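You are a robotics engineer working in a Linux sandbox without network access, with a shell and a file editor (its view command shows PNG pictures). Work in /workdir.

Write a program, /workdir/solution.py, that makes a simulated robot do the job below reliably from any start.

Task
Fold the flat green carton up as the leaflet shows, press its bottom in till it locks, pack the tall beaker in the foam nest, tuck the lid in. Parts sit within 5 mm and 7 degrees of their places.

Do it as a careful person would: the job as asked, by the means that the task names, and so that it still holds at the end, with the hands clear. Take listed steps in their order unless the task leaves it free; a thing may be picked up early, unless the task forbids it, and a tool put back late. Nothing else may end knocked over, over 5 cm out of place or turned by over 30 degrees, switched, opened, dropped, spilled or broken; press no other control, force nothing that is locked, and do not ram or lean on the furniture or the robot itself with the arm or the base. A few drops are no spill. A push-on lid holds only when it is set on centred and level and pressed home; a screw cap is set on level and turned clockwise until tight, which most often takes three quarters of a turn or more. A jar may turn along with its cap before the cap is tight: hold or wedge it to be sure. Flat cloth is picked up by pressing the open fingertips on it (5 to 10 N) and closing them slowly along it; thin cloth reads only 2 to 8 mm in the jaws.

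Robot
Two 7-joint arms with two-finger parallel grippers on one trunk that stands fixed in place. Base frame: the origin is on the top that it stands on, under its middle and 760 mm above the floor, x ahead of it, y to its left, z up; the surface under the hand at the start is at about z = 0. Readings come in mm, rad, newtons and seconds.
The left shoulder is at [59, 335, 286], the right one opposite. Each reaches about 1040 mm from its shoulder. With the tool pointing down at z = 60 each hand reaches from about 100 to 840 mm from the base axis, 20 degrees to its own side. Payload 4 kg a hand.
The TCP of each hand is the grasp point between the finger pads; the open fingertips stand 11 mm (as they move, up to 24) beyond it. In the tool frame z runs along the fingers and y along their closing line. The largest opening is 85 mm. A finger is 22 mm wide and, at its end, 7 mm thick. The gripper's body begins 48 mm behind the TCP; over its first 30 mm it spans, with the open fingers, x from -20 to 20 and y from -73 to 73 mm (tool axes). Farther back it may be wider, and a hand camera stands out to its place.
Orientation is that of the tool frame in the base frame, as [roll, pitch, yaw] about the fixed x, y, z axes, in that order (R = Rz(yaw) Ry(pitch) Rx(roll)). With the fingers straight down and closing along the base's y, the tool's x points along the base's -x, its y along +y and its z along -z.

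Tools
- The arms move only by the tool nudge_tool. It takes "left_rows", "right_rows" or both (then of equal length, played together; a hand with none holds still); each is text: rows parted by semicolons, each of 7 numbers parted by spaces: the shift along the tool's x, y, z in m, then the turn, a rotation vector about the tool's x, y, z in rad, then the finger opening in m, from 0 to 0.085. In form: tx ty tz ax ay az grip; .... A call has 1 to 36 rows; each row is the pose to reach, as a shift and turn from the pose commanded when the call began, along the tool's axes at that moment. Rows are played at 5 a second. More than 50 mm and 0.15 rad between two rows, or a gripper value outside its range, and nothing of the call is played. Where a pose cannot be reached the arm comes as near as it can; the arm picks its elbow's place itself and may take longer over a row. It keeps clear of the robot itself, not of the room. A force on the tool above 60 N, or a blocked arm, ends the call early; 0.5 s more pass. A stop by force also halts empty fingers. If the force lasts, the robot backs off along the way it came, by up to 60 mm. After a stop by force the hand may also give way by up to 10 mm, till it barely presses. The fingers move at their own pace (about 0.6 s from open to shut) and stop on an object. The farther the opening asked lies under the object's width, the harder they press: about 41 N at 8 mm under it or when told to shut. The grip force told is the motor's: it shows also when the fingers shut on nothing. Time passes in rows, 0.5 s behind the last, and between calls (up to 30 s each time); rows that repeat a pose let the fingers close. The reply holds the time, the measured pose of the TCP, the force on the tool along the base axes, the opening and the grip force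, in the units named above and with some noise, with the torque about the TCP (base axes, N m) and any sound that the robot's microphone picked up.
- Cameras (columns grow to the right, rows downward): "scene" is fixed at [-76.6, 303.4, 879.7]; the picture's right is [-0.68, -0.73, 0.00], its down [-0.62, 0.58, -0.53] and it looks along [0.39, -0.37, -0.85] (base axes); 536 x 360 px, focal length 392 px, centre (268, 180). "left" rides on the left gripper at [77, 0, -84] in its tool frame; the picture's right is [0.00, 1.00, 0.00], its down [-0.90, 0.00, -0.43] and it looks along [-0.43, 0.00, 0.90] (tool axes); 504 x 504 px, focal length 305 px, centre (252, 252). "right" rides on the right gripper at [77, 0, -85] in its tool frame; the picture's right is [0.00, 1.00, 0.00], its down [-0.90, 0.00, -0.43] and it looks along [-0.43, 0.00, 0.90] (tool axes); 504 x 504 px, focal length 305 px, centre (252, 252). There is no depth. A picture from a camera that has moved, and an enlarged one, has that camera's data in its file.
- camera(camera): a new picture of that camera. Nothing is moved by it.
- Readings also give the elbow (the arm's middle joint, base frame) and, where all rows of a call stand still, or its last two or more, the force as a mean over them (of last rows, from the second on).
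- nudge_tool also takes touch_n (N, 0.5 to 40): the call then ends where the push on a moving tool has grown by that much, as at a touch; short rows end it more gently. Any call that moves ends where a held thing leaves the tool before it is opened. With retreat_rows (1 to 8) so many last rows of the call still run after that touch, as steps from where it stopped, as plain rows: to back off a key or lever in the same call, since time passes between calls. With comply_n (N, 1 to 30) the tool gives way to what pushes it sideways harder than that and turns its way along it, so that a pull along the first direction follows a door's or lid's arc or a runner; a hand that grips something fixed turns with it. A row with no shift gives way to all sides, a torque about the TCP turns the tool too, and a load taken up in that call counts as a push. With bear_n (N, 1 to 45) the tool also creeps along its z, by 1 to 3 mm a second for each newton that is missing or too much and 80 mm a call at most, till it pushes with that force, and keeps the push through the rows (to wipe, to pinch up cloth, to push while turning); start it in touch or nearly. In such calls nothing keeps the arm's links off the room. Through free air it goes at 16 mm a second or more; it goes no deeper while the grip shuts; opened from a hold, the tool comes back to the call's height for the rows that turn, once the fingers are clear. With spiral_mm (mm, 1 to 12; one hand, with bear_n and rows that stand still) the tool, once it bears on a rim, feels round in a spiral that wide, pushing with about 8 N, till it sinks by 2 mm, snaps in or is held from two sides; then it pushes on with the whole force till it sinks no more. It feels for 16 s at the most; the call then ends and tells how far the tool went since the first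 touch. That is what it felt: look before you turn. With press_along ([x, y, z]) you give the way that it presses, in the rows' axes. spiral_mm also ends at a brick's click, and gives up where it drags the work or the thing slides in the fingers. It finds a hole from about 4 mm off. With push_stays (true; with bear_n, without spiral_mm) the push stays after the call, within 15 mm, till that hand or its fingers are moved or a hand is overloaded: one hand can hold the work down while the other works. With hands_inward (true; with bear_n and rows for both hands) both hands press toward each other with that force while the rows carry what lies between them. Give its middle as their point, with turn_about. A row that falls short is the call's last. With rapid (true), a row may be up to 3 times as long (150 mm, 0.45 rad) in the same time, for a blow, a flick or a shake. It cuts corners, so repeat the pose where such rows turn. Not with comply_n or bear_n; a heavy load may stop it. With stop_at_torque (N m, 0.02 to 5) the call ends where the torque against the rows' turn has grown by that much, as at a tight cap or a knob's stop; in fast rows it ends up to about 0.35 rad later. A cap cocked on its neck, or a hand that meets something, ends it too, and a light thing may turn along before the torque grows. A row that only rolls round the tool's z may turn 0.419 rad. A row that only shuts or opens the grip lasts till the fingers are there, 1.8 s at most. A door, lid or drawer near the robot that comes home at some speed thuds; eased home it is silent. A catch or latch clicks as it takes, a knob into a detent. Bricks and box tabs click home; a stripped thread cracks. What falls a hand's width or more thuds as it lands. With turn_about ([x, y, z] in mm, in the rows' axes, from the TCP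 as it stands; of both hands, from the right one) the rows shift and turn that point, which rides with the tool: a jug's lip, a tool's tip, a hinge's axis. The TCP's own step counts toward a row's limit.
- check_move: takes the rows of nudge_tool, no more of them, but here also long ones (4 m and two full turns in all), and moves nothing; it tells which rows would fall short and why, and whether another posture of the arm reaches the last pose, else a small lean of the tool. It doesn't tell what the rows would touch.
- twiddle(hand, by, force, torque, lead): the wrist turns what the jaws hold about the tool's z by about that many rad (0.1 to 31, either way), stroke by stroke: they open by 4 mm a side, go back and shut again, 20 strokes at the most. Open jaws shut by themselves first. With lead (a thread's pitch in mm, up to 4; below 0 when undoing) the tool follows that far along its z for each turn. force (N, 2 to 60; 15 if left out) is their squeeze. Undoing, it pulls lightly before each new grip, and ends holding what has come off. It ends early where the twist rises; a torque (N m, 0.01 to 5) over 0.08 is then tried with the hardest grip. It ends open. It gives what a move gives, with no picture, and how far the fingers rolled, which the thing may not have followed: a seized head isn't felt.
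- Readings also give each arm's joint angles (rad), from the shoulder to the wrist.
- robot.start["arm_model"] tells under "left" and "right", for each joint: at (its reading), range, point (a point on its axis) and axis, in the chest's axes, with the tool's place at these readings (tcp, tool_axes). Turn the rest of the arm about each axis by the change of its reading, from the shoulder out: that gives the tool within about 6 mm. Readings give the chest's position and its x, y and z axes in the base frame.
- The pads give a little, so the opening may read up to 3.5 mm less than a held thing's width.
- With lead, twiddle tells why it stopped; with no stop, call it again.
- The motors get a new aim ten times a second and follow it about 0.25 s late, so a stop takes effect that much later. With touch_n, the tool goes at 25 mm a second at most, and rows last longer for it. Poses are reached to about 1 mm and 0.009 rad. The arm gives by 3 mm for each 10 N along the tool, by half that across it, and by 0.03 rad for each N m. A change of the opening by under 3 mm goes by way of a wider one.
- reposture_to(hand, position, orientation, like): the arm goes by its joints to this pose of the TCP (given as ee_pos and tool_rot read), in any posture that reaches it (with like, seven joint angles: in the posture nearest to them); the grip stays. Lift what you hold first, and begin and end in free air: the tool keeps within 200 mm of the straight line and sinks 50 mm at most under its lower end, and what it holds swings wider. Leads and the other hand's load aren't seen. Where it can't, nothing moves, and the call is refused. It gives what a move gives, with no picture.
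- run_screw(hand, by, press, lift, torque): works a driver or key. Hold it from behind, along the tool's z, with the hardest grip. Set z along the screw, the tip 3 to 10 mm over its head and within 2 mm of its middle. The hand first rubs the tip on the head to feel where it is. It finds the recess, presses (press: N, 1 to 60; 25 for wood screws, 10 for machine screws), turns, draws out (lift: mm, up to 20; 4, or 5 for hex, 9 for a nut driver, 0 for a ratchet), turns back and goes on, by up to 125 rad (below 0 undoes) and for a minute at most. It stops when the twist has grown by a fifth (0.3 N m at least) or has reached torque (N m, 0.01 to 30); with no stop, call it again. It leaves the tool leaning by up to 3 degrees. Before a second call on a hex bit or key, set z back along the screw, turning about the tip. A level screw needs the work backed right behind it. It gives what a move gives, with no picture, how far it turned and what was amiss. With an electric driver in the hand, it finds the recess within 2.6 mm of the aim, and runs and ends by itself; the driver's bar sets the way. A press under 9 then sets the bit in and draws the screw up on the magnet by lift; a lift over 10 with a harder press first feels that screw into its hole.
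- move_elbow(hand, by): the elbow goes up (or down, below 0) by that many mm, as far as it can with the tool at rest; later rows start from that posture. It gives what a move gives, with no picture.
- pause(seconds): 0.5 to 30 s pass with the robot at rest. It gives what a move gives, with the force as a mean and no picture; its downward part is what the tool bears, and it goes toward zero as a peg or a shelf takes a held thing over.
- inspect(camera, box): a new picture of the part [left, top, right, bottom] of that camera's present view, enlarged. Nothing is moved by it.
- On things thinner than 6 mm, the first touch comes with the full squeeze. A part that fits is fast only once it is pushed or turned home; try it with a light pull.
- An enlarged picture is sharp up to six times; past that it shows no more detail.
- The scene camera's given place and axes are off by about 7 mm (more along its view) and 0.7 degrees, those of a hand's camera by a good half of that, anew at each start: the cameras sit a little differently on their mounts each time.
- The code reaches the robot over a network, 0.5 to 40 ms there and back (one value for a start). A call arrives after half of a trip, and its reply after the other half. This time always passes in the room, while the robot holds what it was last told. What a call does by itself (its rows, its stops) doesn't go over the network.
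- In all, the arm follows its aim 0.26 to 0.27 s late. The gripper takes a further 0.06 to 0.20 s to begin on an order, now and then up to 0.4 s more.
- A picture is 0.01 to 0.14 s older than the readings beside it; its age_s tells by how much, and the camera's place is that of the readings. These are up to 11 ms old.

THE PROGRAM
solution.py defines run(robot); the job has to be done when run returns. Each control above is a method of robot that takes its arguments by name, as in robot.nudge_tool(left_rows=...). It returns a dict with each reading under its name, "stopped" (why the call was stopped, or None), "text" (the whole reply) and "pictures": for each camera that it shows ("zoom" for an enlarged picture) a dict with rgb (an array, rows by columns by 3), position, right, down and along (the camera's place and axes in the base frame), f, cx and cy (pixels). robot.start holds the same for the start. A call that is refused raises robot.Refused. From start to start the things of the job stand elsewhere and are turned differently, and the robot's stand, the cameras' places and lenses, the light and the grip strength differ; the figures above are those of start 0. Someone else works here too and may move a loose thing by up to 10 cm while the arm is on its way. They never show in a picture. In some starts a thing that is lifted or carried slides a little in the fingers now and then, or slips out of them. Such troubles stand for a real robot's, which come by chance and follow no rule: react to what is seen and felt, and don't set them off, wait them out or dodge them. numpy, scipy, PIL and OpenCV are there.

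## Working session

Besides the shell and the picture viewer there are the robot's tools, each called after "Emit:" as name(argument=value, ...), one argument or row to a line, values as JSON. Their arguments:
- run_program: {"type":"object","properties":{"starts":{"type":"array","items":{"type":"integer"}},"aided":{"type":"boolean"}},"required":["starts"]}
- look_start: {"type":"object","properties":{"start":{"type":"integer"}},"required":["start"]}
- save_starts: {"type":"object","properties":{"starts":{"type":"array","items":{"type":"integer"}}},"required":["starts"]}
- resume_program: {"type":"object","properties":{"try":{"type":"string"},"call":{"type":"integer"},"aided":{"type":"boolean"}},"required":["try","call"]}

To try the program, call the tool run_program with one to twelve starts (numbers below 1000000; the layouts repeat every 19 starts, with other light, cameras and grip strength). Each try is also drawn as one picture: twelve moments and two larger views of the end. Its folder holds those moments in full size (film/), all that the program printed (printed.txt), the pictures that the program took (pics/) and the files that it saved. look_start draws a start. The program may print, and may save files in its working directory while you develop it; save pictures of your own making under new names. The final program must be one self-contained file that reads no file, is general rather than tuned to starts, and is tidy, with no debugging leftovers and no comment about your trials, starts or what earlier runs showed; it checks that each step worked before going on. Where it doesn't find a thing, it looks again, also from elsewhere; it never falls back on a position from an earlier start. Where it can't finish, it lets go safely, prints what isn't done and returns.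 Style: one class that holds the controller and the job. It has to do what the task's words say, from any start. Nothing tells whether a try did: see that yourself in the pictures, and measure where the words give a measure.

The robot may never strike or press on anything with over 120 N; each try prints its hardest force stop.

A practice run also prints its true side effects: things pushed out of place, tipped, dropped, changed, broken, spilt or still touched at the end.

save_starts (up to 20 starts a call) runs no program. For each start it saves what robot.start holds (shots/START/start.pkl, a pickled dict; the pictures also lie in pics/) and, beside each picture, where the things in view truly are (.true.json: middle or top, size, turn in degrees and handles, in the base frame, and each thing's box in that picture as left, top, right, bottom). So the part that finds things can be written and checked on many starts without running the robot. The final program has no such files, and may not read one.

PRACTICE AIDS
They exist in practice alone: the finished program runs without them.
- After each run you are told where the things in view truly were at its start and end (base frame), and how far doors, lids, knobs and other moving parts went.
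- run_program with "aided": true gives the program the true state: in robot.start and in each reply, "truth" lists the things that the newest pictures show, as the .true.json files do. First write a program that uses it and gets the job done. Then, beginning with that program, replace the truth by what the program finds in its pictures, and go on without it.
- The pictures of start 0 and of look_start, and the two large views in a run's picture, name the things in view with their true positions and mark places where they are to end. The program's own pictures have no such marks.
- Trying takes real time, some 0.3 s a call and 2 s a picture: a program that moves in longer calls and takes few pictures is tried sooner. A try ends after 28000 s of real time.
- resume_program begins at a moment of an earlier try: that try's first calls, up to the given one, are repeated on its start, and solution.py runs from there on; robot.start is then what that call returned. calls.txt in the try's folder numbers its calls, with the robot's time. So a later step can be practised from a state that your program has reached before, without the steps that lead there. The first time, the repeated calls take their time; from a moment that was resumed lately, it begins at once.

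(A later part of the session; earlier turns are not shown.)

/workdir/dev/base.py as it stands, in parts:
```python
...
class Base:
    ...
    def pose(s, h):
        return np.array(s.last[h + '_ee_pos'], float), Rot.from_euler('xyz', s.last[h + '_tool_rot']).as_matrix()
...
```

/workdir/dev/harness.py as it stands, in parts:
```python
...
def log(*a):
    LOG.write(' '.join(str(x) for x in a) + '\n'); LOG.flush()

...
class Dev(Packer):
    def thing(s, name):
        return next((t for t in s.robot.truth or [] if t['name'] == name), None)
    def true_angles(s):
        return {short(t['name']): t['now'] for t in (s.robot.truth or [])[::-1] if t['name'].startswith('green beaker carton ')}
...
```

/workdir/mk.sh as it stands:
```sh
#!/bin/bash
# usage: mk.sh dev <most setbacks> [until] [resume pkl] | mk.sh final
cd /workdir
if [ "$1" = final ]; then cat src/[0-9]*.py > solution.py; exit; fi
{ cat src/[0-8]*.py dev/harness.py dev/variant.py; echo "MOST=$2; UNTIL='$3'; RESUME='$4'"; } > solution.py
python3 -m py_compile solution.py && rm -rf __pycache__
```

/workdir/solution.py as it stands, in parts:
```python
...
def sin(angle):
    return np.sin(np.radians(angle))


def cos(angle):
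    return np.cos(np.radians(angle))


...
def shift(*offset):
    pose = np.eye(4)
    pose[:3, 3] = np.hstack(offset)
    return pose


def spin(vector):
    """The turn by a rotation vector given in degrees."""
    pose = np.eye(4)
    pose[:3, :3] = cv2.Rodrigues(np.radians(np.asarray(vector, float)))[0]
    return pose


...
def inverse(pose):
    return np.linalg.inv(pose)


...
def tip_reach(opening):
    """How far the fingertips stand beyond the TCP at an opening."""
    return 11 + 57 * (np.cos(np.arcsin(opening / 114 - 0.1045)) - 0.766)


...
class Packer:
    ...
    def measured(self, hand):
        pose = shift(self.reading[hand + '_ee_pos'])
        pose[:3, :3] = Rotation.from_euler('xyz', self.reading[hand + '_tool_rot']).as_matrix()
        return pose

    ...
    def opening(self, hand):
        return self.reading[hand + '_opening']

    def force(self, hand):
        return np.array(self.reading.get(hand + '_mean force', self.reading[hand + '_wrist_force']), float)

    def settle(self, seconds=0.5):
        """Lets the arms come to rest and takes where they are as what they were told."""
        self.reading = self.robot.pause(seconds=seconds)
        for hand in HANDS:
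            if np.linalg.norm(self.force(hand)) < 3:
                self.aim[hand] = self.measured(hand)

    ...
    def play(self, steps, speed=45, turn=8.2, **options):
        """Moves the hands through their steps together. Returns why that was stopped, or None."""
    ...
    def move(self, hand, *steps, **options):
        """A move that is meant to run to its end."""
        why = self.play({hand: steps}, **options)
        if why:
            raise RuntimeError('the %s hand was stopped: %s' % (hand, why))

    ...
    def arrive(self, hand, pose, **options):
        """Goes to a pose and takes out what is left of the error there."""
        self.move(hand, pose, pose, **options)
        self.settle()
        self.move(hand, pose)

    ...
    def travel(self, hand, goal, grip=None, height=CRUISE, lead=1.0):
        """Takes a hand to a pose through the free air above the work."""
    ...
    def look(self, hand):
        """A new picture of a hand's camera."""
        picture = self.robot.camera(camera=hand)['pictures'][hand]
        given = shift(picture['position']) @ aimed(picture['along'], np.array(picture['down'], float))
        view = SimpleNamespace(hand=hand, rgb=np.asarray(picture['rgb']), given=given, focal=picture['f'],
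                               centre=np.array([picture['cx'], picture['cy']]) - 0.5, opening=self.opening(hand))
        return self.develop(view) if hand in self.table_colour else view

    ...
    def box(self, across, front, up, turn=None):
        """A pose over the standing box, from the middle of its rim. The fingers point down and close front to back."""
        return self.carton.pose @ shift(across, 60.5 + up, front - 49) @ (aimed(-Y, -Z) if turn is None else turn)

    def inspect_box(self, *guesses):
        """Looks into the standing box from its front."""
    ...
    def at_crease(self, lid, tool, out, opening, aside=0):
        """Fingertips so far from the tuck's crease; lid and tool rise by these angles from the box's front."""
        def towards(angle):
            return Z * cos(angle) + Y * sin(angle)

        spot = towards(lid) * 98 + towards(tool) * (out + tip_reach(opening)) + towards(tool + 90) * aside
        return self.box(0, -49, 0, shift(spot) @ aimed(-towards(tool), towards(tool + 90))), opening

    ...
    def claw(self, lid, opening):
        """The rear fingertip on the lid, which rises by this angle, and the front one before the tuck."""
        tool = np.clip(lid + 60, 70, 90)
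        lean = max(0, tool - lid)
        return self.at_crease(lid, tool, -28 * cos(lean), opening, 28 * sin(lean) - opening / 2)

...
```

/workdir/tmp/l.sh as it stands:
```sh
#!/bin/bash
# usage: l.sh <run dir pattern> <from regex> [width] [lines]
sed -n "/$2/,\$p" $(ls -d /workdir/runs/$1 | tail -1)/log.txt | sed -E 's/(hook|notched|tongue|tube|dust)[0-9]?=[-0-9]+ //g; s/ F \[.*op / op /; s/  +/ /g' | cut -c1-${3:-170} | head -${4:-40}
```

View /workdir/tmp/a.png

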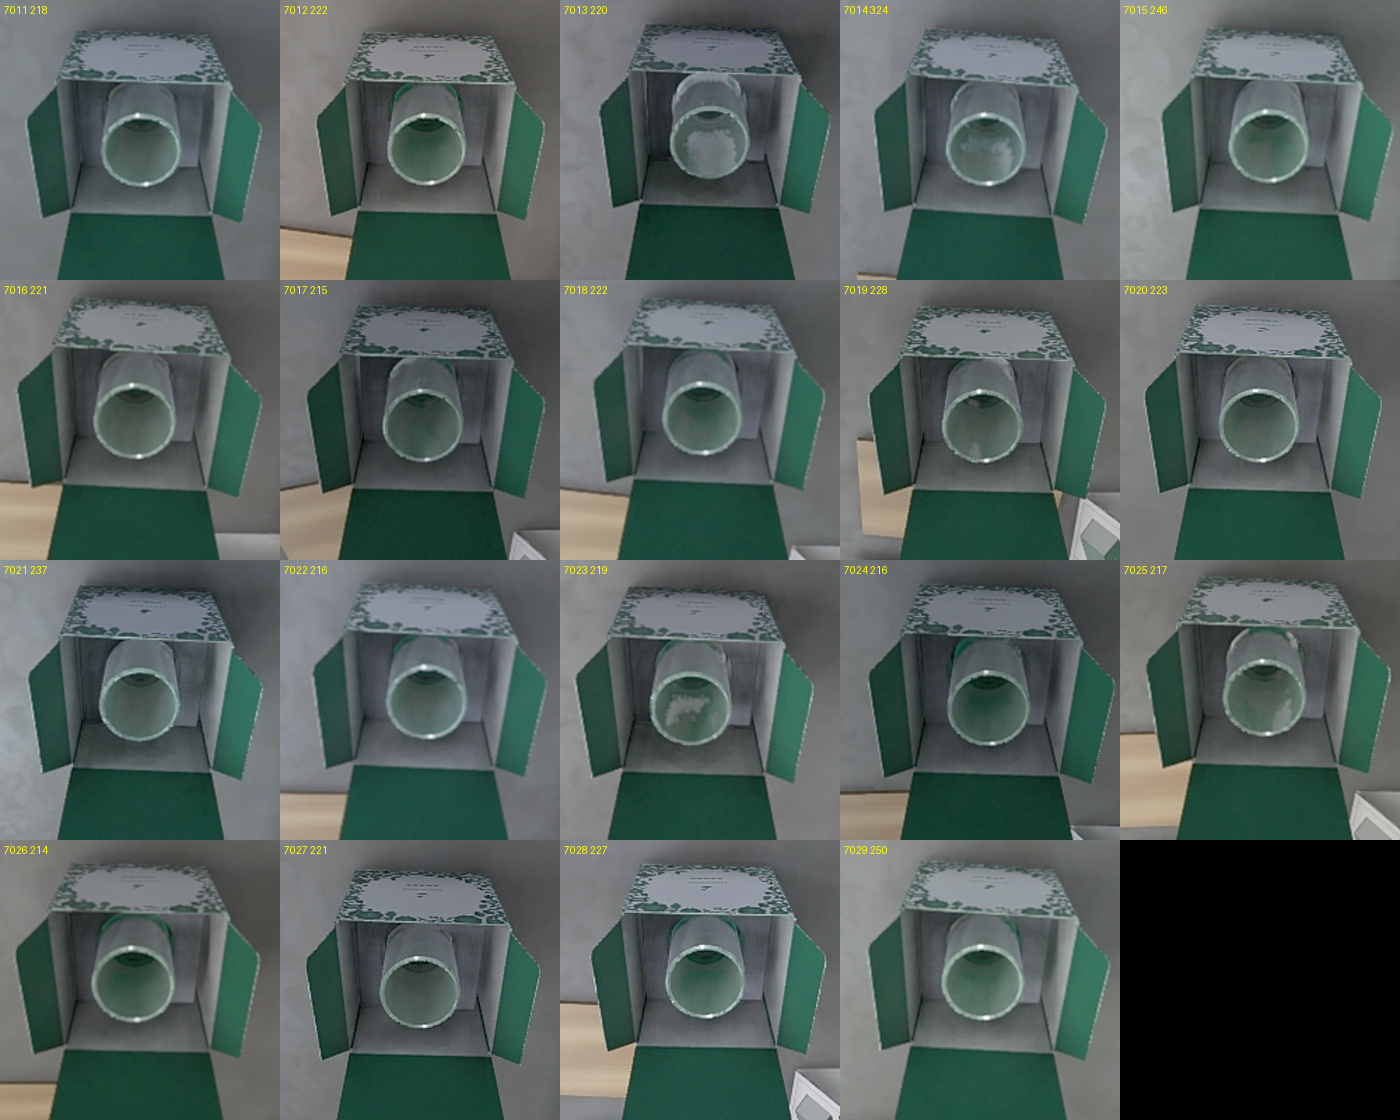

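```bash
cd /workdir; cat dev/exp.py | head -70; for s in 072_start7011 072_start7013 073_start7023 073_start7026 072_start7012; do echo $s; tail -32 runs/$s/calls.txt | awk '{printf "%s:%s:%s ", $1,$2,substr($4,1,1)}'; echo; done
```

```text
def probe(s, tag):
    s.look('left')
    a = s.true_angles(); b = s.thing('green beaker carton front wall')
    log('  P', tag, ' '.join('%.1f' % a.get(k, -99) for k in ('lid', 'tuck', 'dust1', 'dust2')), b and b['centre'][1], 'F', s.force('left')[1:])
def close_lid(self):
    def claw(lid, back, opening):
        tool = np.clip(lid + 60, 70, 90)
        lean = max(0, tool - lid)
        return self.at_crease(lid, tool, -back * cos(lean), opening, back * sin(lean) - opening / 2)
    for off in OFFS:
        lid = 90 - self.carton.angles['lid']
        base = self.carton.pose.copy()
        self.carton.pose = base @ shift(0, off[1], -off[0])
        log('off', off)
        self.travel('left', shift(Z * 70) @ claw(lid + 8, 28, 44)[0], 44, height=290)
        self.move('left', *(claw(angle, 28, 44) for angle in np.linspace(lid + 8, 24, 11)), speed=15)
        self.move('left', *[claw(18, 28, 30)] * 2, speed=5)
        self.arrive('left', claw(12, 28, 30)[0], speed=4)
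        self.arrive('left', claw(9.4, 28, 30)[0], speed=2)
        probe(self, 'pre ')
        self.move('left', 23, 23)
        probe(self, 'shut')
        why = self.play({'left': [shift(-3.2 * Z) @ self.aim['left']]}, speed=1, touch_n=3); probe(self, (why or 'down')[:17])
        self.play({'left': [shift(10 * Z) @ self.aim['left']]}, speed=4); self.play({'left': [claw(24, 25, 44)]}, speed=4)
        self.move('left', shift(Z * 80) @ self.aim['left'], speed=20)
        self.carton.pose = base
        self.inspect_box(dict(lid=89, tuck=90, dust1=89, dust2=89), dict(lid=72, tuck=80, dust1=75, dust2=75), dict(lid=46, tuck=80, dust1=58, dust2=58))
        if self.carton.angles['lid'] > 70: break
    raise KeyboardInterrupt
Dev.close_lid = Dev.squeeze_tuck = close_lid
OFFS = [(-2, 0), (0, 1.2), (0, -1.2), (-3, 0), (3, 0)]
072_start7011
241:426.0:p 242:426.8:n 243:427.9:n 244:428.9:p 245:429.6:n 246:431.3:n 247:432.8:n 248:433.9:p 249:435.4:n 250:436.7:n 251:440.6:n 252:441.6:p 253:441.6:c 254:446.3:n 255:449.8:n 256:451.0:n 257:452.5:n 258:453.5:p 259:454.3:n 260:455.4:n 261:456.4:p 262:457.1:n 263:458.8:n 264:460.7:n 265:462.2:n 266:464.4:n 267:465.4:p 268:469.9:p 269:471.3:n 270:475.3:n 271:476.3:p 272:476.4:c 
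072_start7013
213:374.5:p 214:375.3:n 215:376.4:n 216:377.4:p 217:378.2:n 218:379.3:n 219:380.7:n 220:381.7:p 221:383.3:n 222:384.6:n 223:388.7:n 224:389.7:p 225:389.7:c 226:394.3:n 227:397.9:n 228:399.0:n 229:400.5:n 230:401.6:p 231:402.3:n 232:403.5:n 233:404.5:p 234:405.2:n 235:406.9:n 236:408.2:n 237:409.8:n 238:412.1:n 239:413.1:p 240:417.6:p 241:418.9:n 242:422.8:n 243:423.9:p 244:423.9:c 
073_start7023
210:382.9:n 211:383.9:p 212:384.7:n 213:385.8:n 214:386.8:p 215:387.6:n 216:389.4:n 217:390.4:p 218:391.9:n 219:393.3:n 220:397.4:n 221:398.4:p 222:398.4:c 223:402.9:n 224:406.4:n 225:407.6:n 226:409.1:n 227:410.1:p 228:410.9:n 229:412.0:n 230:413.0:p 231:413.8:n 232:415.1:n 233:416.5:n 234:418.0:n 235:420.2:n 236:421.2:p 237:425.7:p 238:427.1:n 239:431.2:n 240:432.2:p 241:432.2:c 
073_start7026
208:362.3:p 209:363.1:n 210:364.2:n 211:365.2:p 212:365.9:n 213:367.6:n 214:369.2:n 215:370.2:p 216:371.7:n 217:373.1:n 218:377.2:n 219:378.2:p 220:378.2:c 221:382.7:n 222:386.3:n 223:387.4:n 224:388.9:n 225:389.9:p 226:390.6:n 227:391.8:n 228:392.8:p 229:393.5:n 230:395.5:n 231:396.8:n 232:398.3:n 233:400.5:n 234:401.5:p 235:406.0:p 236:407.3:n 237:411.4:n 238:412.4:p 239:412.4:c 
072_start7012
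198:355.2:n 199:359.5:n 200:360.5:p 201:360.6:c 202:363.4:n 203:365.9:n 204:367.4:n 205:369.2:n 206:371.8:n 207:373.1:n 208:375.2:n 209:376.2:p 210:376.2:c 211:380.8:n 212:385.4:n 213:386.5:n 214:388.1:n 215:389.1:p 216:389.9:n 217:391.0:n 218:392.0:p 219:392.8:n 220:393.9:n 221:395.3:n 222:396.9:n 223:399.0:n 224:400.1:p 225:404.6:p 226:405.9:n 227:410.0:n 228:411.1:p 229:411.1:c 
```

```bash
cd /workdir; cat > dev/exp.py <<'E'

def probe(s, tag):
    s.look('left')
    a = s.true_angles(); b = s.thing('green beaker carton front wall')
    own = inverse(s.box(0, 0, 0)) @ s.measured('left')
    log('  P', tag, ' '.join('%.1f' % a.get(k, -99) for k in ('lid', 'tuck', 'dust1', 'dust2')), b and b['centre'][1], 'est %.1f' % s.carton.pose[1, 3], 'F', s.force('left')[1:], 'op', s.opening('left'), (s.measured('left') - s.aim['left'])[1:3, 3])
def steer_tuck(self):
    self.move('left', *[self.claw(18, 30)] * 2, speed=5)
    probe(self, 'a18 ')
    for angle in (12, 9.4):
        self.arrive('left', self.claw(angle, 30)[0], speed=3)
        probe(self, 'a%.0f' % angle)
    caught = self.play({'left': [23, 23]})
    probe(self, 'shut %s' % (caught or '')[:40])
    caught = caught or self.play({'left': [shift(-3.2 * Z) @ self.aim['left']]}, speed=1, touch_n=3)
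    probe(self, 'down %s' % (caught or '')[:40])
    self.play({'left': [(self.aim['left'] @ shift(0, (23 - wide) / 2, tip_reach(23) - tip_reach(wide)), wide)
                        for wide in (27, 31, 35, 39, 39)]})
    probe(self, 'open')
    return not caught
Dev.steer_tuck = steer_tuck
E
./mk.sh dev 4; cat dev/exp.py >> solution.py
```

```text
(no output)
```

Emit:
run_program(
  starts=[7011,7013,7023,7026],
  aided=true,
)

```text
start 7011: the program ran to its end; ended at 415 s after 231 calls; force stops 0; side effects: none; picture: runs/074_start7011/film.png
truly, at the start (base frame, mm): green beaker carton middle [248.0, 69.0, 0.0], turned 44.0 degrees; foam nest middle [198.0, -94.0, 32.0], turned -68.0 degrees; tall beaker middle [344.0, -71.0, 54.0], turned -138.0 degrees; tuck flap middle [557.0, 163.0, 235.0], turned to 63.0 degrees (shut 90.0, open 0.0); front wall middle [561.0, 163.0, 178.0], turned to 89.9 degrees (shut 0.0, open 90.0); lid middle [610.0, 163.0, 242.0], turned to 87.2 degrees (shut 90.0, open -15.0); other side wall middle [611.0, 217.0, 180.0], turned to 89.9 degrees (shut 0.0, open 90.0); side wall middle [610.0, 108.0, 179.0], turned to 89.9 degrees (shut 0.0, open 90.0); second dust flap middle [613.0, 81.0, 242.0], turned to 80.0 degrees (shut 90.0, open 0.0); other side wall middle [616.0, 101.0, 179.0], turned to 89.9 degrees (shut 0.0, open 90.0); tuck flap middle [563.0, 167.0, 111.0], turned to 58.0 degrees (shut 90.0, open 0.0); tuck flap middle [570.0, 46.0, 267.0], turned to 87.0 degrees (shut 90.0, open 0.0); notched bottom flap middle [591.0, 163.0, 122.0], turned to 89.9 degrees (shut 90.0, open 0.0); front wall middle [566.0, 46.0, 178.0], turned to 89.9 degrees (shut 0.0, open 90.0); lid middle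 [617.0, 167.0, 120.0], turned to 90.1 degrees (shut 90.0, open -15.0); lid middle [619.0, 46.0, 258.0], turned to 68.5 degrees (shut 90.0, open -15.0)
truly, at the end (base frame, mm): tuck flap middle [557.0, 163.0, 235.0], turned to 63.0 degrees (shut 90.0, open 0.0); green beaker carton lid middle [391.0, 205.0, 120.0], turned to 90.1 degrees (shut 90.0, open 0.0); green beaker carton first dust flap middle [356.0, 211.0, 119.0], turned to 90.0 degrees (shut 90.0, open 0.0); green beaker carton tuck flap middle [394.0, 254.0, 110.0], turned to 89.4 degrees (shut 90.0, open 0.0); front wall middle [561.0, 163.0, 178.0], turned to 89.9 degrees (shut 0.0, open 90.0); lid middle [610.0, 163.0, 242.0], turned to 87.2 degrees (shut 90.0, open -15.0); tuck flap middle [570.0, 285.0, 133.0], turned to 86.0 degrees (shut 90.0, open 0.0); other side wall middle [611.0, 217.0, 180.0], turned to 89.9 degrees (shut 0.0, open 90.0); green beaker carton front wall middle [393.0, 255.0, 58.0], turned to 89.3 degrees (shut 90.0, open 4.0); tuck flap middle [570.0, 46.0, 267.0], turned to 87.0 degrees (shut 90.0, open 0.0); green beaker carton other side wall middle [444.0, 202.0, 59.0], turned to 89.3 degrees (shut 90.0, open 4.0); tuck flap middle [563.0, 167.0, 111.0], turned to 58.0 degrees (shut 90.0, open 0.0); second dust flap middle [613.0, 81.0, 242.0], turned to 80.0 degrees (shut 90.0, open 0.0); tuck flap middle [568.0, 401.0, 141.0], turned to 87.0 degrees (shut 90.0, open 0.0); notched bottom flap middle [591.0, 163.0, 122.0], turned to 89.9 degrees (shut 90.0, open 0.0); lid middle [620.0, 283.0, 131.0], turned to 76.5 degrees (shut 90.0, open -15.0)
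truly, parts that move: tuck flap turns from 90 (shut) to 0 (open) degrees: 63 at the start, 63 to 63 on the way, 63 at the end; front wall turns from 0 (shut) to 90 (open) degrees: 89.9 at the start, 89.9 to 89.9 on the way, 89.9 at the end; lid turns from 90 (shut) to -15 (open) degrees: 87.2 at the start, 87.2 to 87.2 on the way, 87.2 at the end; other side wall turns from 0 (shut) to 90 (open) degrees: 89.9 at the start, 89.9 to 89.9 on the way, 89.9 at the end; side wall turns from 0 (shut) to 90 (open) degrees: 89.9 at the start, 89.9 to 90 on the way, 89.9 at the end; second dust flap turns from 90 (shut) to 0 (open) degrees: 80 at the start, 80 to 84.5 on the way, 80 at the end; other side wall turns from 0 (shut) to 90 (open) degrees: 89.9 at the start, 89.9 to 89.9 on the way, 89.9 at the end; tuck flap turns from 90 (shut) to 0 (open) degrees: 58 at the start, 58 to 58 on the way, 58 at the end

start 7013: the program ran to its end; ended at 418 s after 234 calls; force stops 0; side effects: none; picture: runs/074_start7013/film.png
truly, at the start (base frame, mm): green beaker carton middle [291.0, 129.0, 0.0], turned 38.0 degrees; foam nest middle [257.0, -135.0, 32.0], turned 76.0 degrees; tall beaker middle [418.0, -169.0, 54.0], turned -132.0 degrees; tuck flap middle [607.0, 113.0, 235.0], turned to 63.0 degrees (shut 90.0, open 0.0); tuck flap middle [622.0, -121.0, 270.0], turned to 78.0 degrees (shut 90.0, open 0.0); tuck flap middle [620.0, -4.0, 267.0], turned to 87.0 degrees (shut 90.0, open 0.0); front wall middle [611.0, 113.0, 178.0], turned to 89.9 degrees (shut 0.0, open 90.0); lid middle [660.0, 113.0, 242.0], turned to 87.2 degrees (shut 90.0, open -15.0); front wall middle [618.0, -121.0, 178.0], turned to 90.0 degrees (shut 0.0, open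 90.0); first dust flap middle [665.0, -156.0, 242.0], turned to 80.0 degrees (shut 90.0, open 0.0); second dust flap middle [663.0, 31.0, 242.0], turned to 80.0 degrees (shut 90.0, open 0.0); lid middle [672.0, -122.0, 259.0], turned to 67.0 degrees (shut 90.0, open -15.0); second dust flap middle [666.0, -87.0, 242.0], turned to 80.0 degrees (shut 90.0, open 0.0); front wall middle [616.0, -4.0, 178.0], turned to 89.9 degrees (shut 0.0, open 90.0); lid middle [669.0, -4.0, 258.0], turned to 68.5 degrees (shut 90.0, open -15.0); other side wall middle [661.0, 168.0, 180.0], turned to 89.9 degrees (shut 0.0, open 90.0)
truly, at the end (base frame, mm): green beaker carton middle [387.0, 129.0, 60.0], turned 176.0 degrees; green beaker carton lid middle [391.0, 178.0, 120.0], turned to 90.1 degrees (shut 90.0, open 0.0); green beaker carton first dust flap middle [356.0, 184.0, 119.0], turned to 90.0 degrees (shut 90.0, open 0.0); green beaker carton tuck flap middle [395.0, 227.0, 110.0], turned to 89.4 degrees (shut 90.0, open 0.0); tuck flap middle [607.0, 113.0, 235.0], turned to 63.0 degrees (shut 90.0, open 0.0); green beaker carton front wall middle [394.0, 228.0, 58.0], turned to 89.3 degrees (shut 90.0, open 4.0); green beaker carton side wall middle [336.0, 182.0, 59.0], turned to 89.3 degrees (shut 90.0, open 4.0); front wall middle [611.0, 113.0, 178.0], turned to 89.9 degrees (shut 0.0, open 90.0); lid middle [660.0, 113.0, 242.0], turned to 87.2 degrees (shut 90.0, open -15.0); other side wall middle [661.0, 168.0, 180.0], turned to 89.9 degrees (shut 0.0, open 90.0); tuck flap middle [620.0, -4.0, 267.0], turned to 87.0 degrees (shut 90.0, open 0.0); tuck flap middle [613.0, 118.0, 111.0], turned to 58.0 degrees (shut 90.0, open 0.0); green beaker carton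 notched bottom flap middle [391.0, 198.0, 3.0], turned to 89.8 degrees (shut 90.0, open 0.0); second hooked bottom flap middle [323.0, 353.0, 38.0], turned to 3.6 degrees (shut 90.0, open 0.0); gift carton blank middle [400.0, 375.0, 38.0], turned -90.0 degrees; gift carton blank middle [387.0, 374.0, 33.0], turned -93.0 degrees
truly, parts that move: tuck flap turns from 90 (shut) to 0 (open) degrees: 63 at the start, 63 to 63 on the way, 63 at the end; tuck flap turns from 90 (shut) to 0 (open) degrees: 78 at the start, 78 to 78 on the way, 78 at the end; tuck flap turns from 90 (shut) to 0 (open) degrees: 87 at the start, 87 to 87 on the way, 87 at the end; front wall turns from 0 (shut) to 90 (open) degrees: 89.9 at the start, 89.9 to 89.9 on the way, 89.9 at the end; lid turns from 90 (shut) to -15 (open) degrees: 87.2 at the start, 87.2 to 87.2 on the way, 87.2 at the end; front wall turns from 0 (shut) to 90 (open) degrees: 90 at the start, 90 to 90 on the way, 90 at the end; first dust flap turns from 90 (shut) to 0 (open) degrees: 80 at the start, 80 to 88.5 on the way, 80 at the end; second dust flap turns from 90 (shut) to 0 (open) degrees: 80 at the start, 80 to 80 on the way, 80 at the end

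start 7023: the program ran to its end; ended at 525 s after 330 calls; force stops 0; side effects: none; picture: runs/074_start7023/film.png
truly, at the start (base frame, mm): green beaker carton middle [367.0, 103.0, 0.0], turned 138.0 degrees; foam nest middle [214.0, -166.0, 32.0], turned 139.0 degrees; tall beaker middle [393.0, -141.0, 54.0], turned -90.0 degrees; tuck flap middle [622.0, -121.0, 270.0], turned to 78.0 degrees (shut 90.0, open 0.0); front wall middle [618.0, -121.0, 178.0], turned to 90.0 degrees (shut 0.0, open 90.0); first dust flap middle [664.0, -156.0, 242.0], turned to 80.0 degrees (shut 90.0, open 0.0); side wall middle [667.0, -176.0, 179.0], turned to 90.0 degrees (shut 0.0, open 90.0); tuck flap middle [612.0, -115.0, 111.0], turned to 58.0 degrees (shut 90.0, open 0.0); lid middle [672.0, -122.0, 259.0], turned to 67.0 degrees (shut 90.0, open -15.0); boxed beaker leaflet middle [585.0, -353.0, 124.0], turned -90.0 degrees; notched bottom flap middle [648.0, -121.0, 123.0], turned to 89.8 degrees (shut 90.0, open 0.0); tuck flap middle [607.0, 113.0, 235.0], turned to 63.0 degrees (shut 90.0, open 0.0); lid middle [666.0, -115.0, 120.0], turned to 90.1 degrees (shut 90.0, open -15.0); front wall middle [616.0, -115.0, 58.0], turned to 90.0 degrees (shut 0.0, open 90.0); other side wall middle [669.0, -67.0, 179.0], turned to 90.0 degrees (shut 0.0, open 90.0); side wall middle [666.0, -59.0, 179.0], turned to 89.9 degrees (shut 0.0, open 90.0)
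truly, at the end (base frame, mm): green beaker carton middle [380.0, 100.0, 60.0], turned 175.0 degrees; foam nest middle [382.0, 149.0, 27.0], turned -4.0 degrees; tall beaker middle [380.0, 147.0, 61.0], turned -139.0 degrees; green beaker carton tuck flap middle [387.0, 179.0, 180.0], turned to 85.1 degrees (shut 90.0, open 0.0); green beaker carton lid middle [384.0, 136.0, 153.0], turned to 47.2 degrees (shut 90.0, open 0.0); green beaker carton first dust flap middle [347.0, 156.0, 129.0], turned to 59.1 degrees (shut 90.0, open 0.0); green beaker carton second dust flap middle [421.0, 149.0, 129.0], turned to 60.9 degrees (shut 90.0, open 0.0); lid middle [660.0, 113.0, 242.0], turned to 87.2 degrees (shut 90.0, open -15.0); front wall middle [611.0, 113.0, 178.0], turned to 89.9 degrees (shut 0.0, open 90.0); tuck flap middle [620.0, -4.0, 267.0], turned to 87.0 degrees (shut 90.0, open 0.0); green beaker carton front wall middle [387.0, 199.0, 58.0], turned to 89.0 degrees (shut 90.0, open 4.0); tuck flap middle [620.0, 235.0, 133.0], turned to 86.0 degrees (shut 90.0, open 0.0); green beaker carton side wall middle [329.0, 154.0, 59.0], turned to 89.0 degrees (shut 90.0, open 4.0); green beaker carton other side wall middle [438.0, 144.0, 59.0], turned to 89.0 degrees (shut 90.0, open 4.0); boxed beaker leaflet middle [585.0, -353.0, 124.0], turned -90.0 degrees; tuck flap middle [618.0, 351.0, 141.0], turned to 87.0 degrees (shut 90.0, open 0.0)
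truly, parts that move: tuck flap turns from 90 (shut) to 0 (open) degrees: 78 at the start, 78 to 78 on the way, 78 at the end; front wall turns from 0 (shut) to 90 (open) degrees: 90 at the start, 90 to 90 on the way, 90 at the end; first dust flap turns from 90 (shut) to 0 (open) degrees: 80 at the start, 80 to 88.5 on the way, 80 at the end; side wall turns from 0 (shut) to 90 (open) degrees: 90 at the start, 90 to 90 on the way, 90 at the end; tuck flap turns from 90 (shut) to 0 (open) degrees: 58 at the start, 58 to 58 on the way, 58 at the end; lid turns from 90 (shut) to -15 (open) degrees: 67 at the start, 67 to 67 on the way, 67 at the end; notched bottom flap turns from 90 (shut) to 0 (open) degrees: 89.8 at the start, 89.8 to 89.8 on the way, 89.8 at the end; tuck flap turns from 90 (shut) to 0 (open) degrees: 63 at the start, 63 to 63 on the way, 63 at the end
close lid: the tuck did not go in
close lid: the tuck did not go in
close lid: the tuck did not go in
close lid: the left hand was stopped: stopped in row 2 (left hand): the held thing left the tool; the commanded pose is now the measured one
close lid: the tuck did not go in
Not done: tuck the lid in.

start 7026: the program ran to its end; ended at 406 s after 230 calls; force stops 0; side effects: none; picture: runs/074_start7026/film.png
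truly, at the start (base frame, mm): green beaker carton middle [378.0, 250.0, 0.0], turned 179.0 degrees; foam nest middle [275.0, -30.0, 32.0], turned -90.0 degrees; tall beaker middle [372.0, 25.0, 54.0], turned 92.0 degrees; tuck flap middle [618.0, 501.0, 141.0], turned to 87.0 degrees (shut 90.0, open 0.0); front wall middle [618.0, 29.0, 178.0], turned to 90.0 degrees (shut 0.0, open 90.0); tuck flap middle [607.0, 263.0, 235.0], turned to 63.0 degrees (shut 90.0, open 0.0); tuck flap middle [620.0, 385.0, 133.0], turned to 86.0 degrees (shut 90.0, open 0.0); second dust flap middle [658.0, 297.0, 239.0], turned to 88.5 degrees (shut 90.0, open 0.0); first dust flap middle [665.0, -6.0, 242.0], turned to 80.0 degrees (shut 90.0, open 0.0); beaker board middle [325.0, -30.0, 4.0], turned -90.0 degrees; gift carton blank middle [400.0, 525.0, 38.0], turned -90.0 degrees; tuck flap middle [612.0, 35.0, 111.0], turned to 58.0 degrees (shut 90.0, open 0.0); front wall middle [611.0, 263.0, 178.0], turned to 89.9 degrees (shut 0.0, open 90.0); gift carton blank middle [387.0, 523.0, 33.0], turned -93.0 degrees; other side wall middle [662.0, 317.0, 180.0], turned to 89.9 degrees (shut 0.0, open 90.0); side wall middle [667.0, -26.0, 179.0], turned to 90.0 degrees (shut 0.0, open 90.0)
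truly, at the end (base frame, mm): green beaker carton middle [386.0, 156.0, 60.0], turned 178.0 degrees; green beaker carton lid middle [388.0, 206.0, 120.0], turned to 90.1 degrees (shut 90.0, open 0.0); green beaker carton first dust flap middle [353.0, 210.0, 119.0], turned to 90.0 degrees (shut 90.0, open 0.0); green beaker carton tuck flap middle [389.0, 255.0, 110.0], turned to 89.4 degrees (shut 90.0, open 0.0); tuck flap middle [607.0, 263.0, 235.0], turned to 63.0 degrees (shut 90.0, open 0.0); tuck flap middle [620.0, 146.0, 267.0], turned to 87.0 degrees (shut 90.0, open 0.0); front wall middle [611.0, 263.0, 178.0], turned to 89.9 degrees (shut 0.0, open 90.0); green beaker carton front wall middle [388.0, 255.0, 58.0], turned to 89.3 degrees (shut 90.0, open 4.0); green beaker carton side wall middle [332.0, 208.0, 59.0], turned to 89.3 degrees (shut 90.0, open 4.0); green beaker carton other side wall middle [442.0, 204.0, 59.0], turned to 89.3 degrees (shut 90.0, open 4.0); lid middle [660.0, 263.0, 242.0], turned to 87.2 degrees (shut 90.0, open -15.0); front wall middle [616.0, 146.0, 178.0], turned to 89.9 degrees (shut 0.0, open 90.0); side wall middle [660.0, 208.0, 179.0], turned to 89.9 degrees (shut 0.0, open 90.0); tuck flap middle [613.0, 267.0, 111.0], turned to 58.0 degrees (shut 90.0, open 0.0); tuck flap middle [622.0, 29.0, 270.0], turned to 78.0 degrees (shut 90.0, open 0.0); tuck flap middle [612.0, 152.0, 111.0], turned to 58.0 degrees (shut 90.0, open 0.0)
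truly, parts that move: tuck flap turns from 90 (shut) to 0 (open) degrees: 87 at the start, 87 to 87 on the way, 87 at the end; front wall turns from 0 (shut) to 90 (open) degrees: 90 at the start, 90 to 90 on the way, 90 at the end; tuck flap turns from 90 (shut) to 0 (open) degrees: 63 at the start, 63 to 63 on the way, 63 at the end; tuck flap turns from 90 (shut) to 0 (open) degrees: 86 at the start, 86 to 86 on the way, 86 at the end; second dust flap turns from 90 (shut) to 0 (open) degrees: 88.5 at the start, 80 to 88.5 on the way, 80 at the end; first dust flap turns from 90 (shut) to 0 (open) degrees: 80 at the start, 80 to 80 on the way, 80 at the end; tuck flap turns from 90 (shut) to 0 (open) degrees: 58 at the start, 58 to 58 on the way, 58 at the end; front wall turns from 0 (shut) to 90 (open) degrees: 89.9 at the start, 89.9 to 89.9 on the way, 89.9 at the end
```

```bash
cd /workdir; tmp/l.sh '074_start7023' '^bend_tuck' 150 90; for s in 7011 7013 7026; do echo == $s;  tmp/l.sh "074_start$s" '^fold_dust' 150 12; done
```

```text
bend_tuck call 186 t 328.0
 see c198 cart standing 0.96/204 0.85/177 0.78/148 moved [-0. 0. -3.] err [-0.8 0.8 0.6] [ 0. -0. -0.] lid=-38 tuck=89
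 after c198 t356 lid=-36 tuck=86 ([381.0, 119.0, 60.0], 176.0, 90) op 85.3 84.9
fold_dust_flaps call 198 t 355.6
 see c207 cart standing 0.96/176 0.75/108 0.70/99 moved [-0. 0. 0.] err [-1.2 0.9 -0.2] [ 0. -0. -0.] dust2=52
 after c207 t371 lid=-35 tuck=85 ([381.0, 120.0, 60.0], 176.0, 90) op 84.8 84.9
close_lid call 207 t 371.0
 P a18 69.8 94.6 78.0 78.7 219.0 est 217.9 op 30.3 [-0.9 0.3]
 P a12 75.8 94.2 81.7 82.2 219.0 est 217.9 op 30.3 [-0.5 0.1]
 P a9 78.8 93.4 83.5 83.9 218.0 est 217.9 op 30.3 [-0.3 0. ]
 call 220 nudge_tool ['stopped in row 2 (left hand): the held thing left the tool; the commanded pose is now the measured one']
 P shut stopped in row 2 (left hand): the held t 80.9 85.1 84.7 85.0 213.0 est 217.9 op 23.0 [0. 0.]
 P down stopped in row 2 (left hand): the held t 80.9 85.1 84.7 85.0 213.0 est 217.9 op 23.0 [0. 0.]
 P open 80.8 85.0 84.7 85.0 213.0 est 217.9 op 39.6 [1.1 0.1]
 see c229 cart standing 0.56/21 0.85/88 0.89/98 moved [ 0. -0. -7.] err [ 0.2 0.9 -1. ] [ 0. 0. -0.] lid=46 tuck=75(85)
 after c229 t399 lid=46 tuck=85 ([380.0, 114.0, 60.0], 175.0, 90) op 84.9 84.9
close_lid call 229 t 398.6
 P a18 70.4 95.3 78.4 79.1 213.0 est 211.1 op 30.2 [-0.1 -0.4]
 P a12 76.7 93.3 82.2 82.7 213.0 est 211.1 op 30.2 [ 0.8 -0.9]
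 P a9 79.0 93.1 83.6 84.0 213.0 est 211.1 op 30.2 [ 0.8 -0.3]
 call 242 nudge_tool ['stopped in row 2 (left hand): the held thing left the tool; the commanded pose is now the measured one']
 P shut stopped in row 2 (left hand): the held t 81.3 85.1 84.9 85.2 207.0 est 211.1 op 23.2 [0. 0.]
 P down stopped in row 2 (left hand): the held t 81.3 85.1 84.9 85.2 207.0 est 211.1 op 23.2 [0. 0.]
 P open 81.7 85.0 85.2 85.5 207.0 est 211.1 op 40.0 [ 0.3 -0.9]
 see c251 cart standing 0.55/21 0.85/90 0.87/97 moved [-1. -0. -5.] err [-0. 0.9 -0.2] [ 1. 0. -0.] lid=46 tuck=76(85)
 after c251 t424 lid=47 tuck=85 ([380.0, 108.0, 60.0], 175.0, 90) op 84.5 84.9
close_lid call 251 t 424.3
 P a18 70.5 85.5 78.5 79.2 207.0 est 205.8 op 30.0 [1.7 0.5]
 P a12 75.7 94.8 81.7 82.2 207.0 est 205.8 op 30.0 [-0.2 0.2]
 P a9 79.1 93.1 83.7 84.1 207.0 est 205.8 op 30.0 [ 0.1 -0.6]
 P shut 80.9 103.6 84.7 85.0 206.0 est 205.8 op 22.7 [ 0.1 -0.5]
 call 266 nudge_tool ['stopped in row 4 (left hand): the held thing left the tool; the commanded pose is now the measured one']
 P down stopped in row 4 (left hand): the held t 81.5 102.9 85.0 85.3 206.0 est 205.8 op 22.7 [0. 0.]
 P open 81.7 85.1 85.1 85.4 206.0 est 205.8 op 38.7 [-0.7 -0.3]
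 see c274 cart standing 0.57/22 0.91/106 0.91/107 moved [ 0. 0. -1.] err [ 0.5 1. -0.3] [ 1. 0. -0.] lid=46 tuck=77(85)
 after c274 t451 lid=47 tuck=85 ([380.0, 107.0, 60.0], 175.0, 90) op 85.0 84.9
close_lid call 274 t 451.3
 P a18 66.7 100.6 76.0 76.9 206.0 est 204.8 op 31.7 [-2.6 1.7]
 call 280 nudge_tool ['stopped in row 2 (left hand): the held thing left the tool; the commanded pose is now the measured one']
SETBACK c281 the left hand was stopped: stopped in row 2 (left hand): the held thing left the tool; the commanded pose is now the measured one
 fail nest beaker c281 t464 lid=70 tuck=101 ([380.0, 108.0, 60.0], 175.0, 90) op 30.1 84.9 ('nest', [381.0, 157.0, 27.0], 2) ('beaker', [380.0, 155.0,
 after c281 t464 lid=70 tuck=101 ([380.0, 108.0, 60.0], 175.0, 90) op 30.1 84.9
recover call 281 t 464.1
 after c283 t467 lid=47 tuck=85 ([380.0, 108.0, 60.0], 175.0, 90) op 44.1 84.9
survey call 283 t 467.4
 see c302 thin 0.79 err [-0.5 0.1 -0.9] [ 0. -0. -0.] tuck=77(85) nest [ 0.3 18.9 0.3] 4 0 2 beaker [ 3.7 17.2 1.4] 0 2
 see c306 cart standing 0.89/95 moved [ 0. -0. -0.] err [-0.1 0. -1.2] [ 0. 0. -0.] tuck=73(85)
 after c306 t495 lid=47 tuck=85 ([380.0, 108.0, 60.0], 175.0, 90) op 85.3 84.9
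close_lid call 306 t 495.2
 P a18 70.5 95.9 78.5 79.2 206.0 est 204.8 op 30.4 [-0.1 0.3]
 P a12 77.0 95.9 82.5 82.9 206.0 est 204.8 op 30.4 [ 0.2 -0.6]
 P a9 78.9 96.6 83.5 83.9 206.0 est 204.8 op 30.4 [0.2 0.2]
 call 319 nudge_tool ['stopped in row 2 (left hand): the held thing left the tool; the commanded pose is now the measured one']
 P shut stopped in row 2 (left hand): the held t 81.2 94.9 84.9 85.2 199.0 est 204.8 op 23.5 [0. 0.]
 P down stopped in row 2 (left hand): the held t 81.2 94.9 84.9 85.2 199.0 est 204.8 op 23.5 [0. 0.]
 P open 81.5 85.1 85.0 85.3 199.0 est 204.8 op 38.7 [ 0.4 -0.2]
 see c328 cart standing 0.55/21 0.85/89 0.89/99 moved [-1. -0. -8.] err [-0.7 0.1 -1.1] [ 1. -0. -0.] lid=47 tuck=75(85)
 after c328 t521 lid=47 tuck=85 ([380.0, 100.0, 60.0], 175.0, 90) op 85.1 84.9
recover call 328 t 521.4
 after c330 t525 lid=47 tuck=85 ([380.0, 100.0, 60.0], 175.0, 90) op 85.1 84.9
 end nest beaker c330 t525 lid=47 tuck=85 ([380.0, 100.0, 60.0], 175.0, 90) op 85.1 84.9 ('nest', [382.0, 149.0, 27.0], 2) ('beaker', [380.0, 147.0, 6
UNFINISHED 525.1
== 7011
fold_dust_flaps call 195 t 349.1
 see c204 cart standing 0.95/160 0.76/110 0.72/93 moved [ 0. 0. -0.] err [ 0.8 0.6 -0.1] [ 0. 0. -0.] dust2=51
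 after c204 t364 lid=-36 tuck=85 ([388.0, 159.0, 60.0], 176.0, 90) op 85.1 84.8
close_lid call 204 t 364.4
 P a18 70.9 89.6 78.7 79.4 258.0 est 257.1 op 29.7 [ 0.8 -0.1]
 P a12 76.6 94.0 82.2 82.7 258.0 est 257.1 op 29.8 [-0.2 -0.5]
 P a9 78.8 92.5 83.5 83.9 258.0 est 257.1 op 29.8 [ 0.4 -0.1]
 P shut 81.1 103.7 84.8 85.1 255.0 est 257.1 op 20.9 [-0.1 0. ]
 P down 83.5 104.0 86.1 86.4 255.0 est 257.1 op 20.0 [0.4 0.5]
 P open 83.6 94.1 86.2 86.4 255.0 est 257.1 op 38.6 [-0. -0.3]
 see c229 cart standing 0.89/55 0.88/54 0.87/54 moved [ 1. 0. -3.] err [1.4 0.7 0. ] [ 0. 0. -0.] lid=86 tuck=89
 after c229 t399 lid=90 tuck=89 ([387.0, 156.0, 60.0], 176.0, 90) op 85.2 84.8
== 7013
fold_dust_flaps call 198 t 350.9
 see c207 cart standing 0.96/176 0.70/98 0.79/125 moved [-0. 0. 1.] err [0.7 0.5 0.7] [ 0. 0. -0.] dust2=52
 after c207 t366 lid=-36 tuck=85 ([387.0, 130.0, 60.0], 175.0, 90) op 85.1 84.8
close_lid call 207 t 366.4
 P a18 70.4 90.4 78.4 79.1 229.0 est 228.8 op 29.4 [-0. 0.6]
 P a12 76.9 91.1 82.4 82.9 229.0 est 228.8 op 29.4 [ 0.1 -0.4]
 P a9 79.8 91.9 84.0 84.4 229.0 est 228.8 op 29.4 [-0.4 -0.6]
 P shut 81.3 103.6 84.9 85.2 228.0 est 228.8 op 23.6 [-0.1 -0.6]
 P down 83.9 104.4 86.4 86.6 228.0 est 228.8 op 23.5 [-0.2 -0.8]
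 P open 84.2 93.9 86.5 86.7 228.0 est 228.8 op 38.8 [ 0.1 -0.9]
 see c232 cart standing 0.91/58 0.88/54 0.86/50 moved [ 1. 0. -2.] err [ 0.2 0.6 -0.4] [ 0. -0. -0.] lid=86 tuck=89
 after c232 t402 lid=90 tuck=89 ([387.0, 129.0, 60.0], 176.0, 90) op 85.3 84.8
== 7026
fold_dust_flaps call 194 t 339.9
 see c203 cart standing 0.95/175 0.76/103 0.75/112 moved [-1. 0. 0.] err [-0.2 0.6 0.5] [ 0. 0. -0.] dust2=53
 after c203 t355 lid=-36 tuck=86 ([386.0, 157.0, 60.0], 178.0, 90) op 85.1 84.8
close_lid call 203 t 355.2
 P a18 72.0 85.9 79.4 80.1 256.0 est 255.8 op 29.4 [ 1.2 -1.1]
 P a12 76.7 92.5 82.2 82.7 256.0 est 255.8 op 29.4 [ 0. -0.2]
 P a9 79.1 91.6 83.7 84.0 256.0 est 255.8 op 29.4 [-0.2 -0.2]
 P shut 80.4 103.9 84.4 84.7 256.0 est 255.8 op 24.1 [-0.1 0.1]
 P down 83.5 103.9 86.2 86.4 256.0 est 255.8 op 23.1 [ 1.1 -0.5]
 P open 83.0 94.3 85.9 86.1 256.0 est 255.8 op 38.8 [0.2 0.2]
 see c228 cart standing 0.90/56 0.88/55 0.87/54 moved [ 0. 0. -2.] err [ 0.4 0.9 -0.8] [ 0. -0. -0.] lid=86 tuck=91
 after c228 t390 lid=90 tuck=89 None op 85.2 84.8
```

```bash
cd /workdir; ls runs/074_start7023/*close_lid.pkl; sed -n 205,208p runs/074_start7023/calls.txt; cat > dev/exp.py <<'E'

def probe(s, tag):
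    s.look('left')
    a = s.true_angles(); b = s.thing('green beaker carton front wall')
    s.line.append('%s %s y%s op%.0f' % (tag, '/'.join('%.1f' % a.get(k, -99) for k in ('lid', 'tuck')), b and int(b['centre'][1]), s.opening('left')))
OPEN = 40
def claw(self, lid, gap):
    tool = np.clip(lid + 60, 70, 90)
    lean = max(0, tool - lid)
    pose, _ = self.at_crease(lid, tool, -28 * cos(lean), OPEN, 28 * sin(lean) - gap / 2)
    return pose @ spin(Z * np.degrees(np.arccos(gap / np.hypot(OPEN, 22)) - np.arctan2(22, OPEN)))
def go(self, *poses, **k):
    why = self.play({'left': poses}, **k)
    if why: self.line.append('[' + why[25:45] + ']')
    return why
def close_lid(self):
    for off in OFFS:
        lid = 90 - self.carton.angles['lid']
        base = self.carton.pose.copy()
        self.carton.pose = base @ shift(0, off[1], off[0])
        self.line = []
        self.travel('left', shift(Z * 70) @ claw(self, lid + 8, 40), OPEN, height=290)
        go(self, *(claw(self, angle, 40) for angle in np.linspace(lid + 8, 24, 11)), speed=15)
        go(self, claw(self, 14, 32), speed=4, turn=3); self.settle()
        go(self, claw(self, 9.4, 30), speed=2, turn=2); self.settle(); go(self, claw(self, 9.4, 30))
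        probe(self, 'pre')
        go(self, claw(self, 7.7, 24), speed=1, turn=1.5)
        probe(self, 'nip')
        go(self, shift(-3.2 * Z) @ self.aim['left'], speed=1, touch_n=3); probe(self, 'down')
        log('P', off, ' | '.join(self.line))
        self.play({'left': [shift(10 * Z) @ self.aim['left']]}, speed=4); self.play({'left': [claw(self, 24, 40)]}, speed=4)
        self.move('left', shift(Z * 80) @ self.aim['left'], speed=20)
        self.carton.pose = base
        self.inspect_box(dict(lid=89, tuck=90, dust1=89, dust2=89), dict(lid=72, tuck=80, dust1=75, dust2=75), dict(lid=46, tuck=80, dust1=58, dust2=58))
        if self.carton.angles['lid'] > 70: break
    raise KeyboardInterrupt
Dev.close_lid = close_lid
OFFS = [(0, 0), (0, 0), (2, 0), (-2, 0), (0, 1.2), (0, -1.2)]
E
./mk.sh dev 4 '' 074_start7023/ckpt_207_close_lid.pkl; cat dev/exp.py >> solution.py
```

```text
runs/074_start7023/ckpt_207_close_lid.pkl
runs/074_start7023/ckpt_229_close_lid.pkl
runs/074_start7023/ckpt_251_close_lid.pkl
runs/074_start7023/ckpt_274_close_lid.pkl
runs/074_start7023/ckpt_306_close_lid.pkl
205 370.0 s nudge_tool
206 371.0 s pause
207 371.0 s camera
208 375.8 s nudge_tool
```

Emit:
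resume_program(
  try="074_start7023",
  call=207,
  aided=true,
)

```text
start 7023: the program ran to its end; ended at 539 s after 113 calls; force stops 0; side effects: none; picture: runs/075_start7023/film.png
truly, at the start (base frame, mm): green beaker carton middle [367.0, 103.0, 0.0], turned 138.0 degrees; foam nest middle [214.0, -166.0, 32.0], turned 139.0 degrees; tall beaker middle [393.0, -141.0, 54.0], turned -90.0 degrees; tuck flap middle [622.0, -121.0, 270.0], turned to 78.0 degrees (shut 90.0, open 0.0); front wall middle [618.0, -121.0, 178.0], turned to 90.0 degrees (shut 0.0, open 90.0); first dust flap middle [664.0, -156.0, 242.0], turned to 80.0 degrees (shut 90.0, open 0.0); side wall middle [667.0, -176.0, 179.0], turned to 90.0 degrees (shut 0.0, open 90.0); tuck flap middle [612.0, -115.0, 111.0], turned to 58.0 degrees (shut 90.0, open 0.0); lid middle [672.0, -122.0, 259.0], turned to 67.0 degrees (shut 90.0, open -15.0); boxed beaker leaflet middle [585.0, -353.0, 124.0], turned -90.0 degrees; notched bottom flap middle [648.0, -121.0, 123.0], turned to 89.8 degrees (shut 90.0, open 0.0); tuck flap middle [607.0, 113.0, 235.0], turned to 63.0 degrees (shut 90.0, open 0.0); lid middle [666.0, -115.0, 120.0], turned to 90.1 degrees (shut 90.0, open -15.0); front wall middle [616.0, -115.0, 58.0], turned to 90.0 degrees (shut 0.0, open 90.0); other side wall middle [669.0, -67.0, 179.0], turned to 90.0 degrees (shut 0.0, open 90.0); side wall middle [666.0, -59.0, 179.0], turned to 89.9 degrees (shut 0.0, open 90.0)
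truly, at the end (base frame, mm): green beaker carton middle [364.0, 105.0, 60.0], turned 162.0 degrees; foam nest middle [377.0, 153.0, 27.0], turned -17.0 degrees; tall beaker middle [375.0, 151.0, 61.0], turned -151.0 degrees; green beaker carton tuck flap middle [389.0, 181.0, 179.0], turned to 85.2 degrees (shut 90.0, open 0.0); green beaker carton lid middle [376.0, 140.0, 153.0], turned to 47.6 degrees (shut 90.0, open 0.0); green beaker carton first dust flap middle [344.0, 168.0, 129.0], turned to 59.6 degrees (shut 90.0, open 0.0); green beaker carton second dust flap middle [415.0, 144.0, 128.0], turned to 61.3 degrees (shut 90.0, open 0.0); green beaker carton front wall middle [393.0, 200.0, 58.0], turned to 89.0 degrees (shut 90.0, open 4.0); green beaker carton side wall middle [327.0, 170.0, 59.0], turned to 89.0 degrees (shut 90.0, open 4.0); green beaker carton other side wall middle [431.0, 136.0, 59.0], turned to 89.0 degrees (shut 90.0, open 4.0); front wall middle [611.0, 113.0, 178.0], turned to 89.9 degrees (shut 0.0, open 90.0); lid middle [660.0, 113.0, 242.0], turned to 87.2 degrees (shut 90.0, open -15.0); tuck flap middle [620.0, 235.0, 133.0], turned to 86.0 degrees (shut 90.0, open 0.0); tuck flap middle [620.0, -4.0, 267.0], turned to 87.0 degrees (shut 90.0, open 0.0); tuck flap middle [613.0, 117.0, 111.0], turned to 58.0 degrees (shut 90.0, open 0.0); green beaker carton notched bottom flap middle [384.0, 172.0, 3.0], turned to 89.8 degrees (shut 90.0, open 0.0)
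truly, parts that move: tuck flap turns from 90 (shut) to 0 (open) degrees: 78 at the start, 78 to 78 on the way, 78 at the end; front wall turns from 0 (shut) to 90 (open) degrees: 90 at the start, 90 to 90 on the way, 90 at the end; first dust flap turns from 90 (shut) to 0 (open) degrees: 80 at the start, 80 to 82 on the way, 80 at the end; side wall turns from 0 (shut) to 90 (open) degrees: 90 at the start, 90 to 90 on the way, 90 at the end; tuck flap turns from 90 (shut) to 0 (open) degrees: 58 at the start, 58 to 58 on the way, 58 at the end; lid turns from 90 (shut) to -15 (open) degrees: 67 at the start, 67 to 67 on the way, 67 at the end; notched bottom flap turns from 90 (shut) to 0 (open) degrees: 89.8 at the start, 89.8 to 89.8 on the way, 89.8 at the end; tuck flap turns from 90 (shut) to 0 (open) degrees: 63 at the start, 63 to 63 on the way, 63 at the end
```

```bash
cd /workdir; grep -E "^P|SETB|Error|ELBOW" $(ls -d runs/*_start7023 | tail -1)/log.txt | cut -c1-200; grep "see c" $(ls -d runs/*_start7023 | tail -1)/log.txt | sed 's/.*moved/moved/' | cut -c1-70
```

```text
P (0, 0) pre 79.5/91.7 y219 op40 | nip 81.1/103.6 y216 op40 | down 83.5/100.9 y215 op40
P (0, 0) pre 78.0/95.6 y215 op40 | nip 81.1/103.6 y213 op40 | down 83.6/103.7 y212 op40
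P (2, 0) pre 79.0/86.8 y212 op40 | nip 80.5/103.7 y212 op41 | down 83.0/103.6 y211 op40
P (-2, 0) pre 78.2/100.4 y210 op40 | nip 79.8/104.1 y206 op40 | down 82.9/103.2 y205 op40
P (0, 1.2) pre 77.2/92.0 y205 op40 | nip 78.7/105.3 y205 op41 | down 81.2/103.5 y205 op41
P (0, -1.2) pre 79.1/95.0 y204 op41 | nip 81.6/103.4 y200 op41 | down 83.8/98.8 y200 op41
moved [-1. -0. -4.] err [-0.   0.8 -0.5] [ 1.  0. -0.] dust1=59 dust2=
moved [-2. -0. -4.] err [-0.2  0.8 -0.6] [ 1.  0. -0.] dust1=60 dust2=
moved [-1. -0. -1.] err [-0.6  0.8 -0.7] [ 1. -0. -0.] dust1=59 dust2=
moved [-2. -0. -5.] err [-1.2  0.8 -0.2] [ 1. -0. -0.] dust1=60 dust2=
moved [-1.  0. -2.] err [ 0.2  0.9 -0.6] [ 1.  0. -0.] dust1=61 dust2=
moved [-2. -0. -3.] err [-0.4  1.   0.3] [ 1.  0. -0.] dust1=60 dust2=
```

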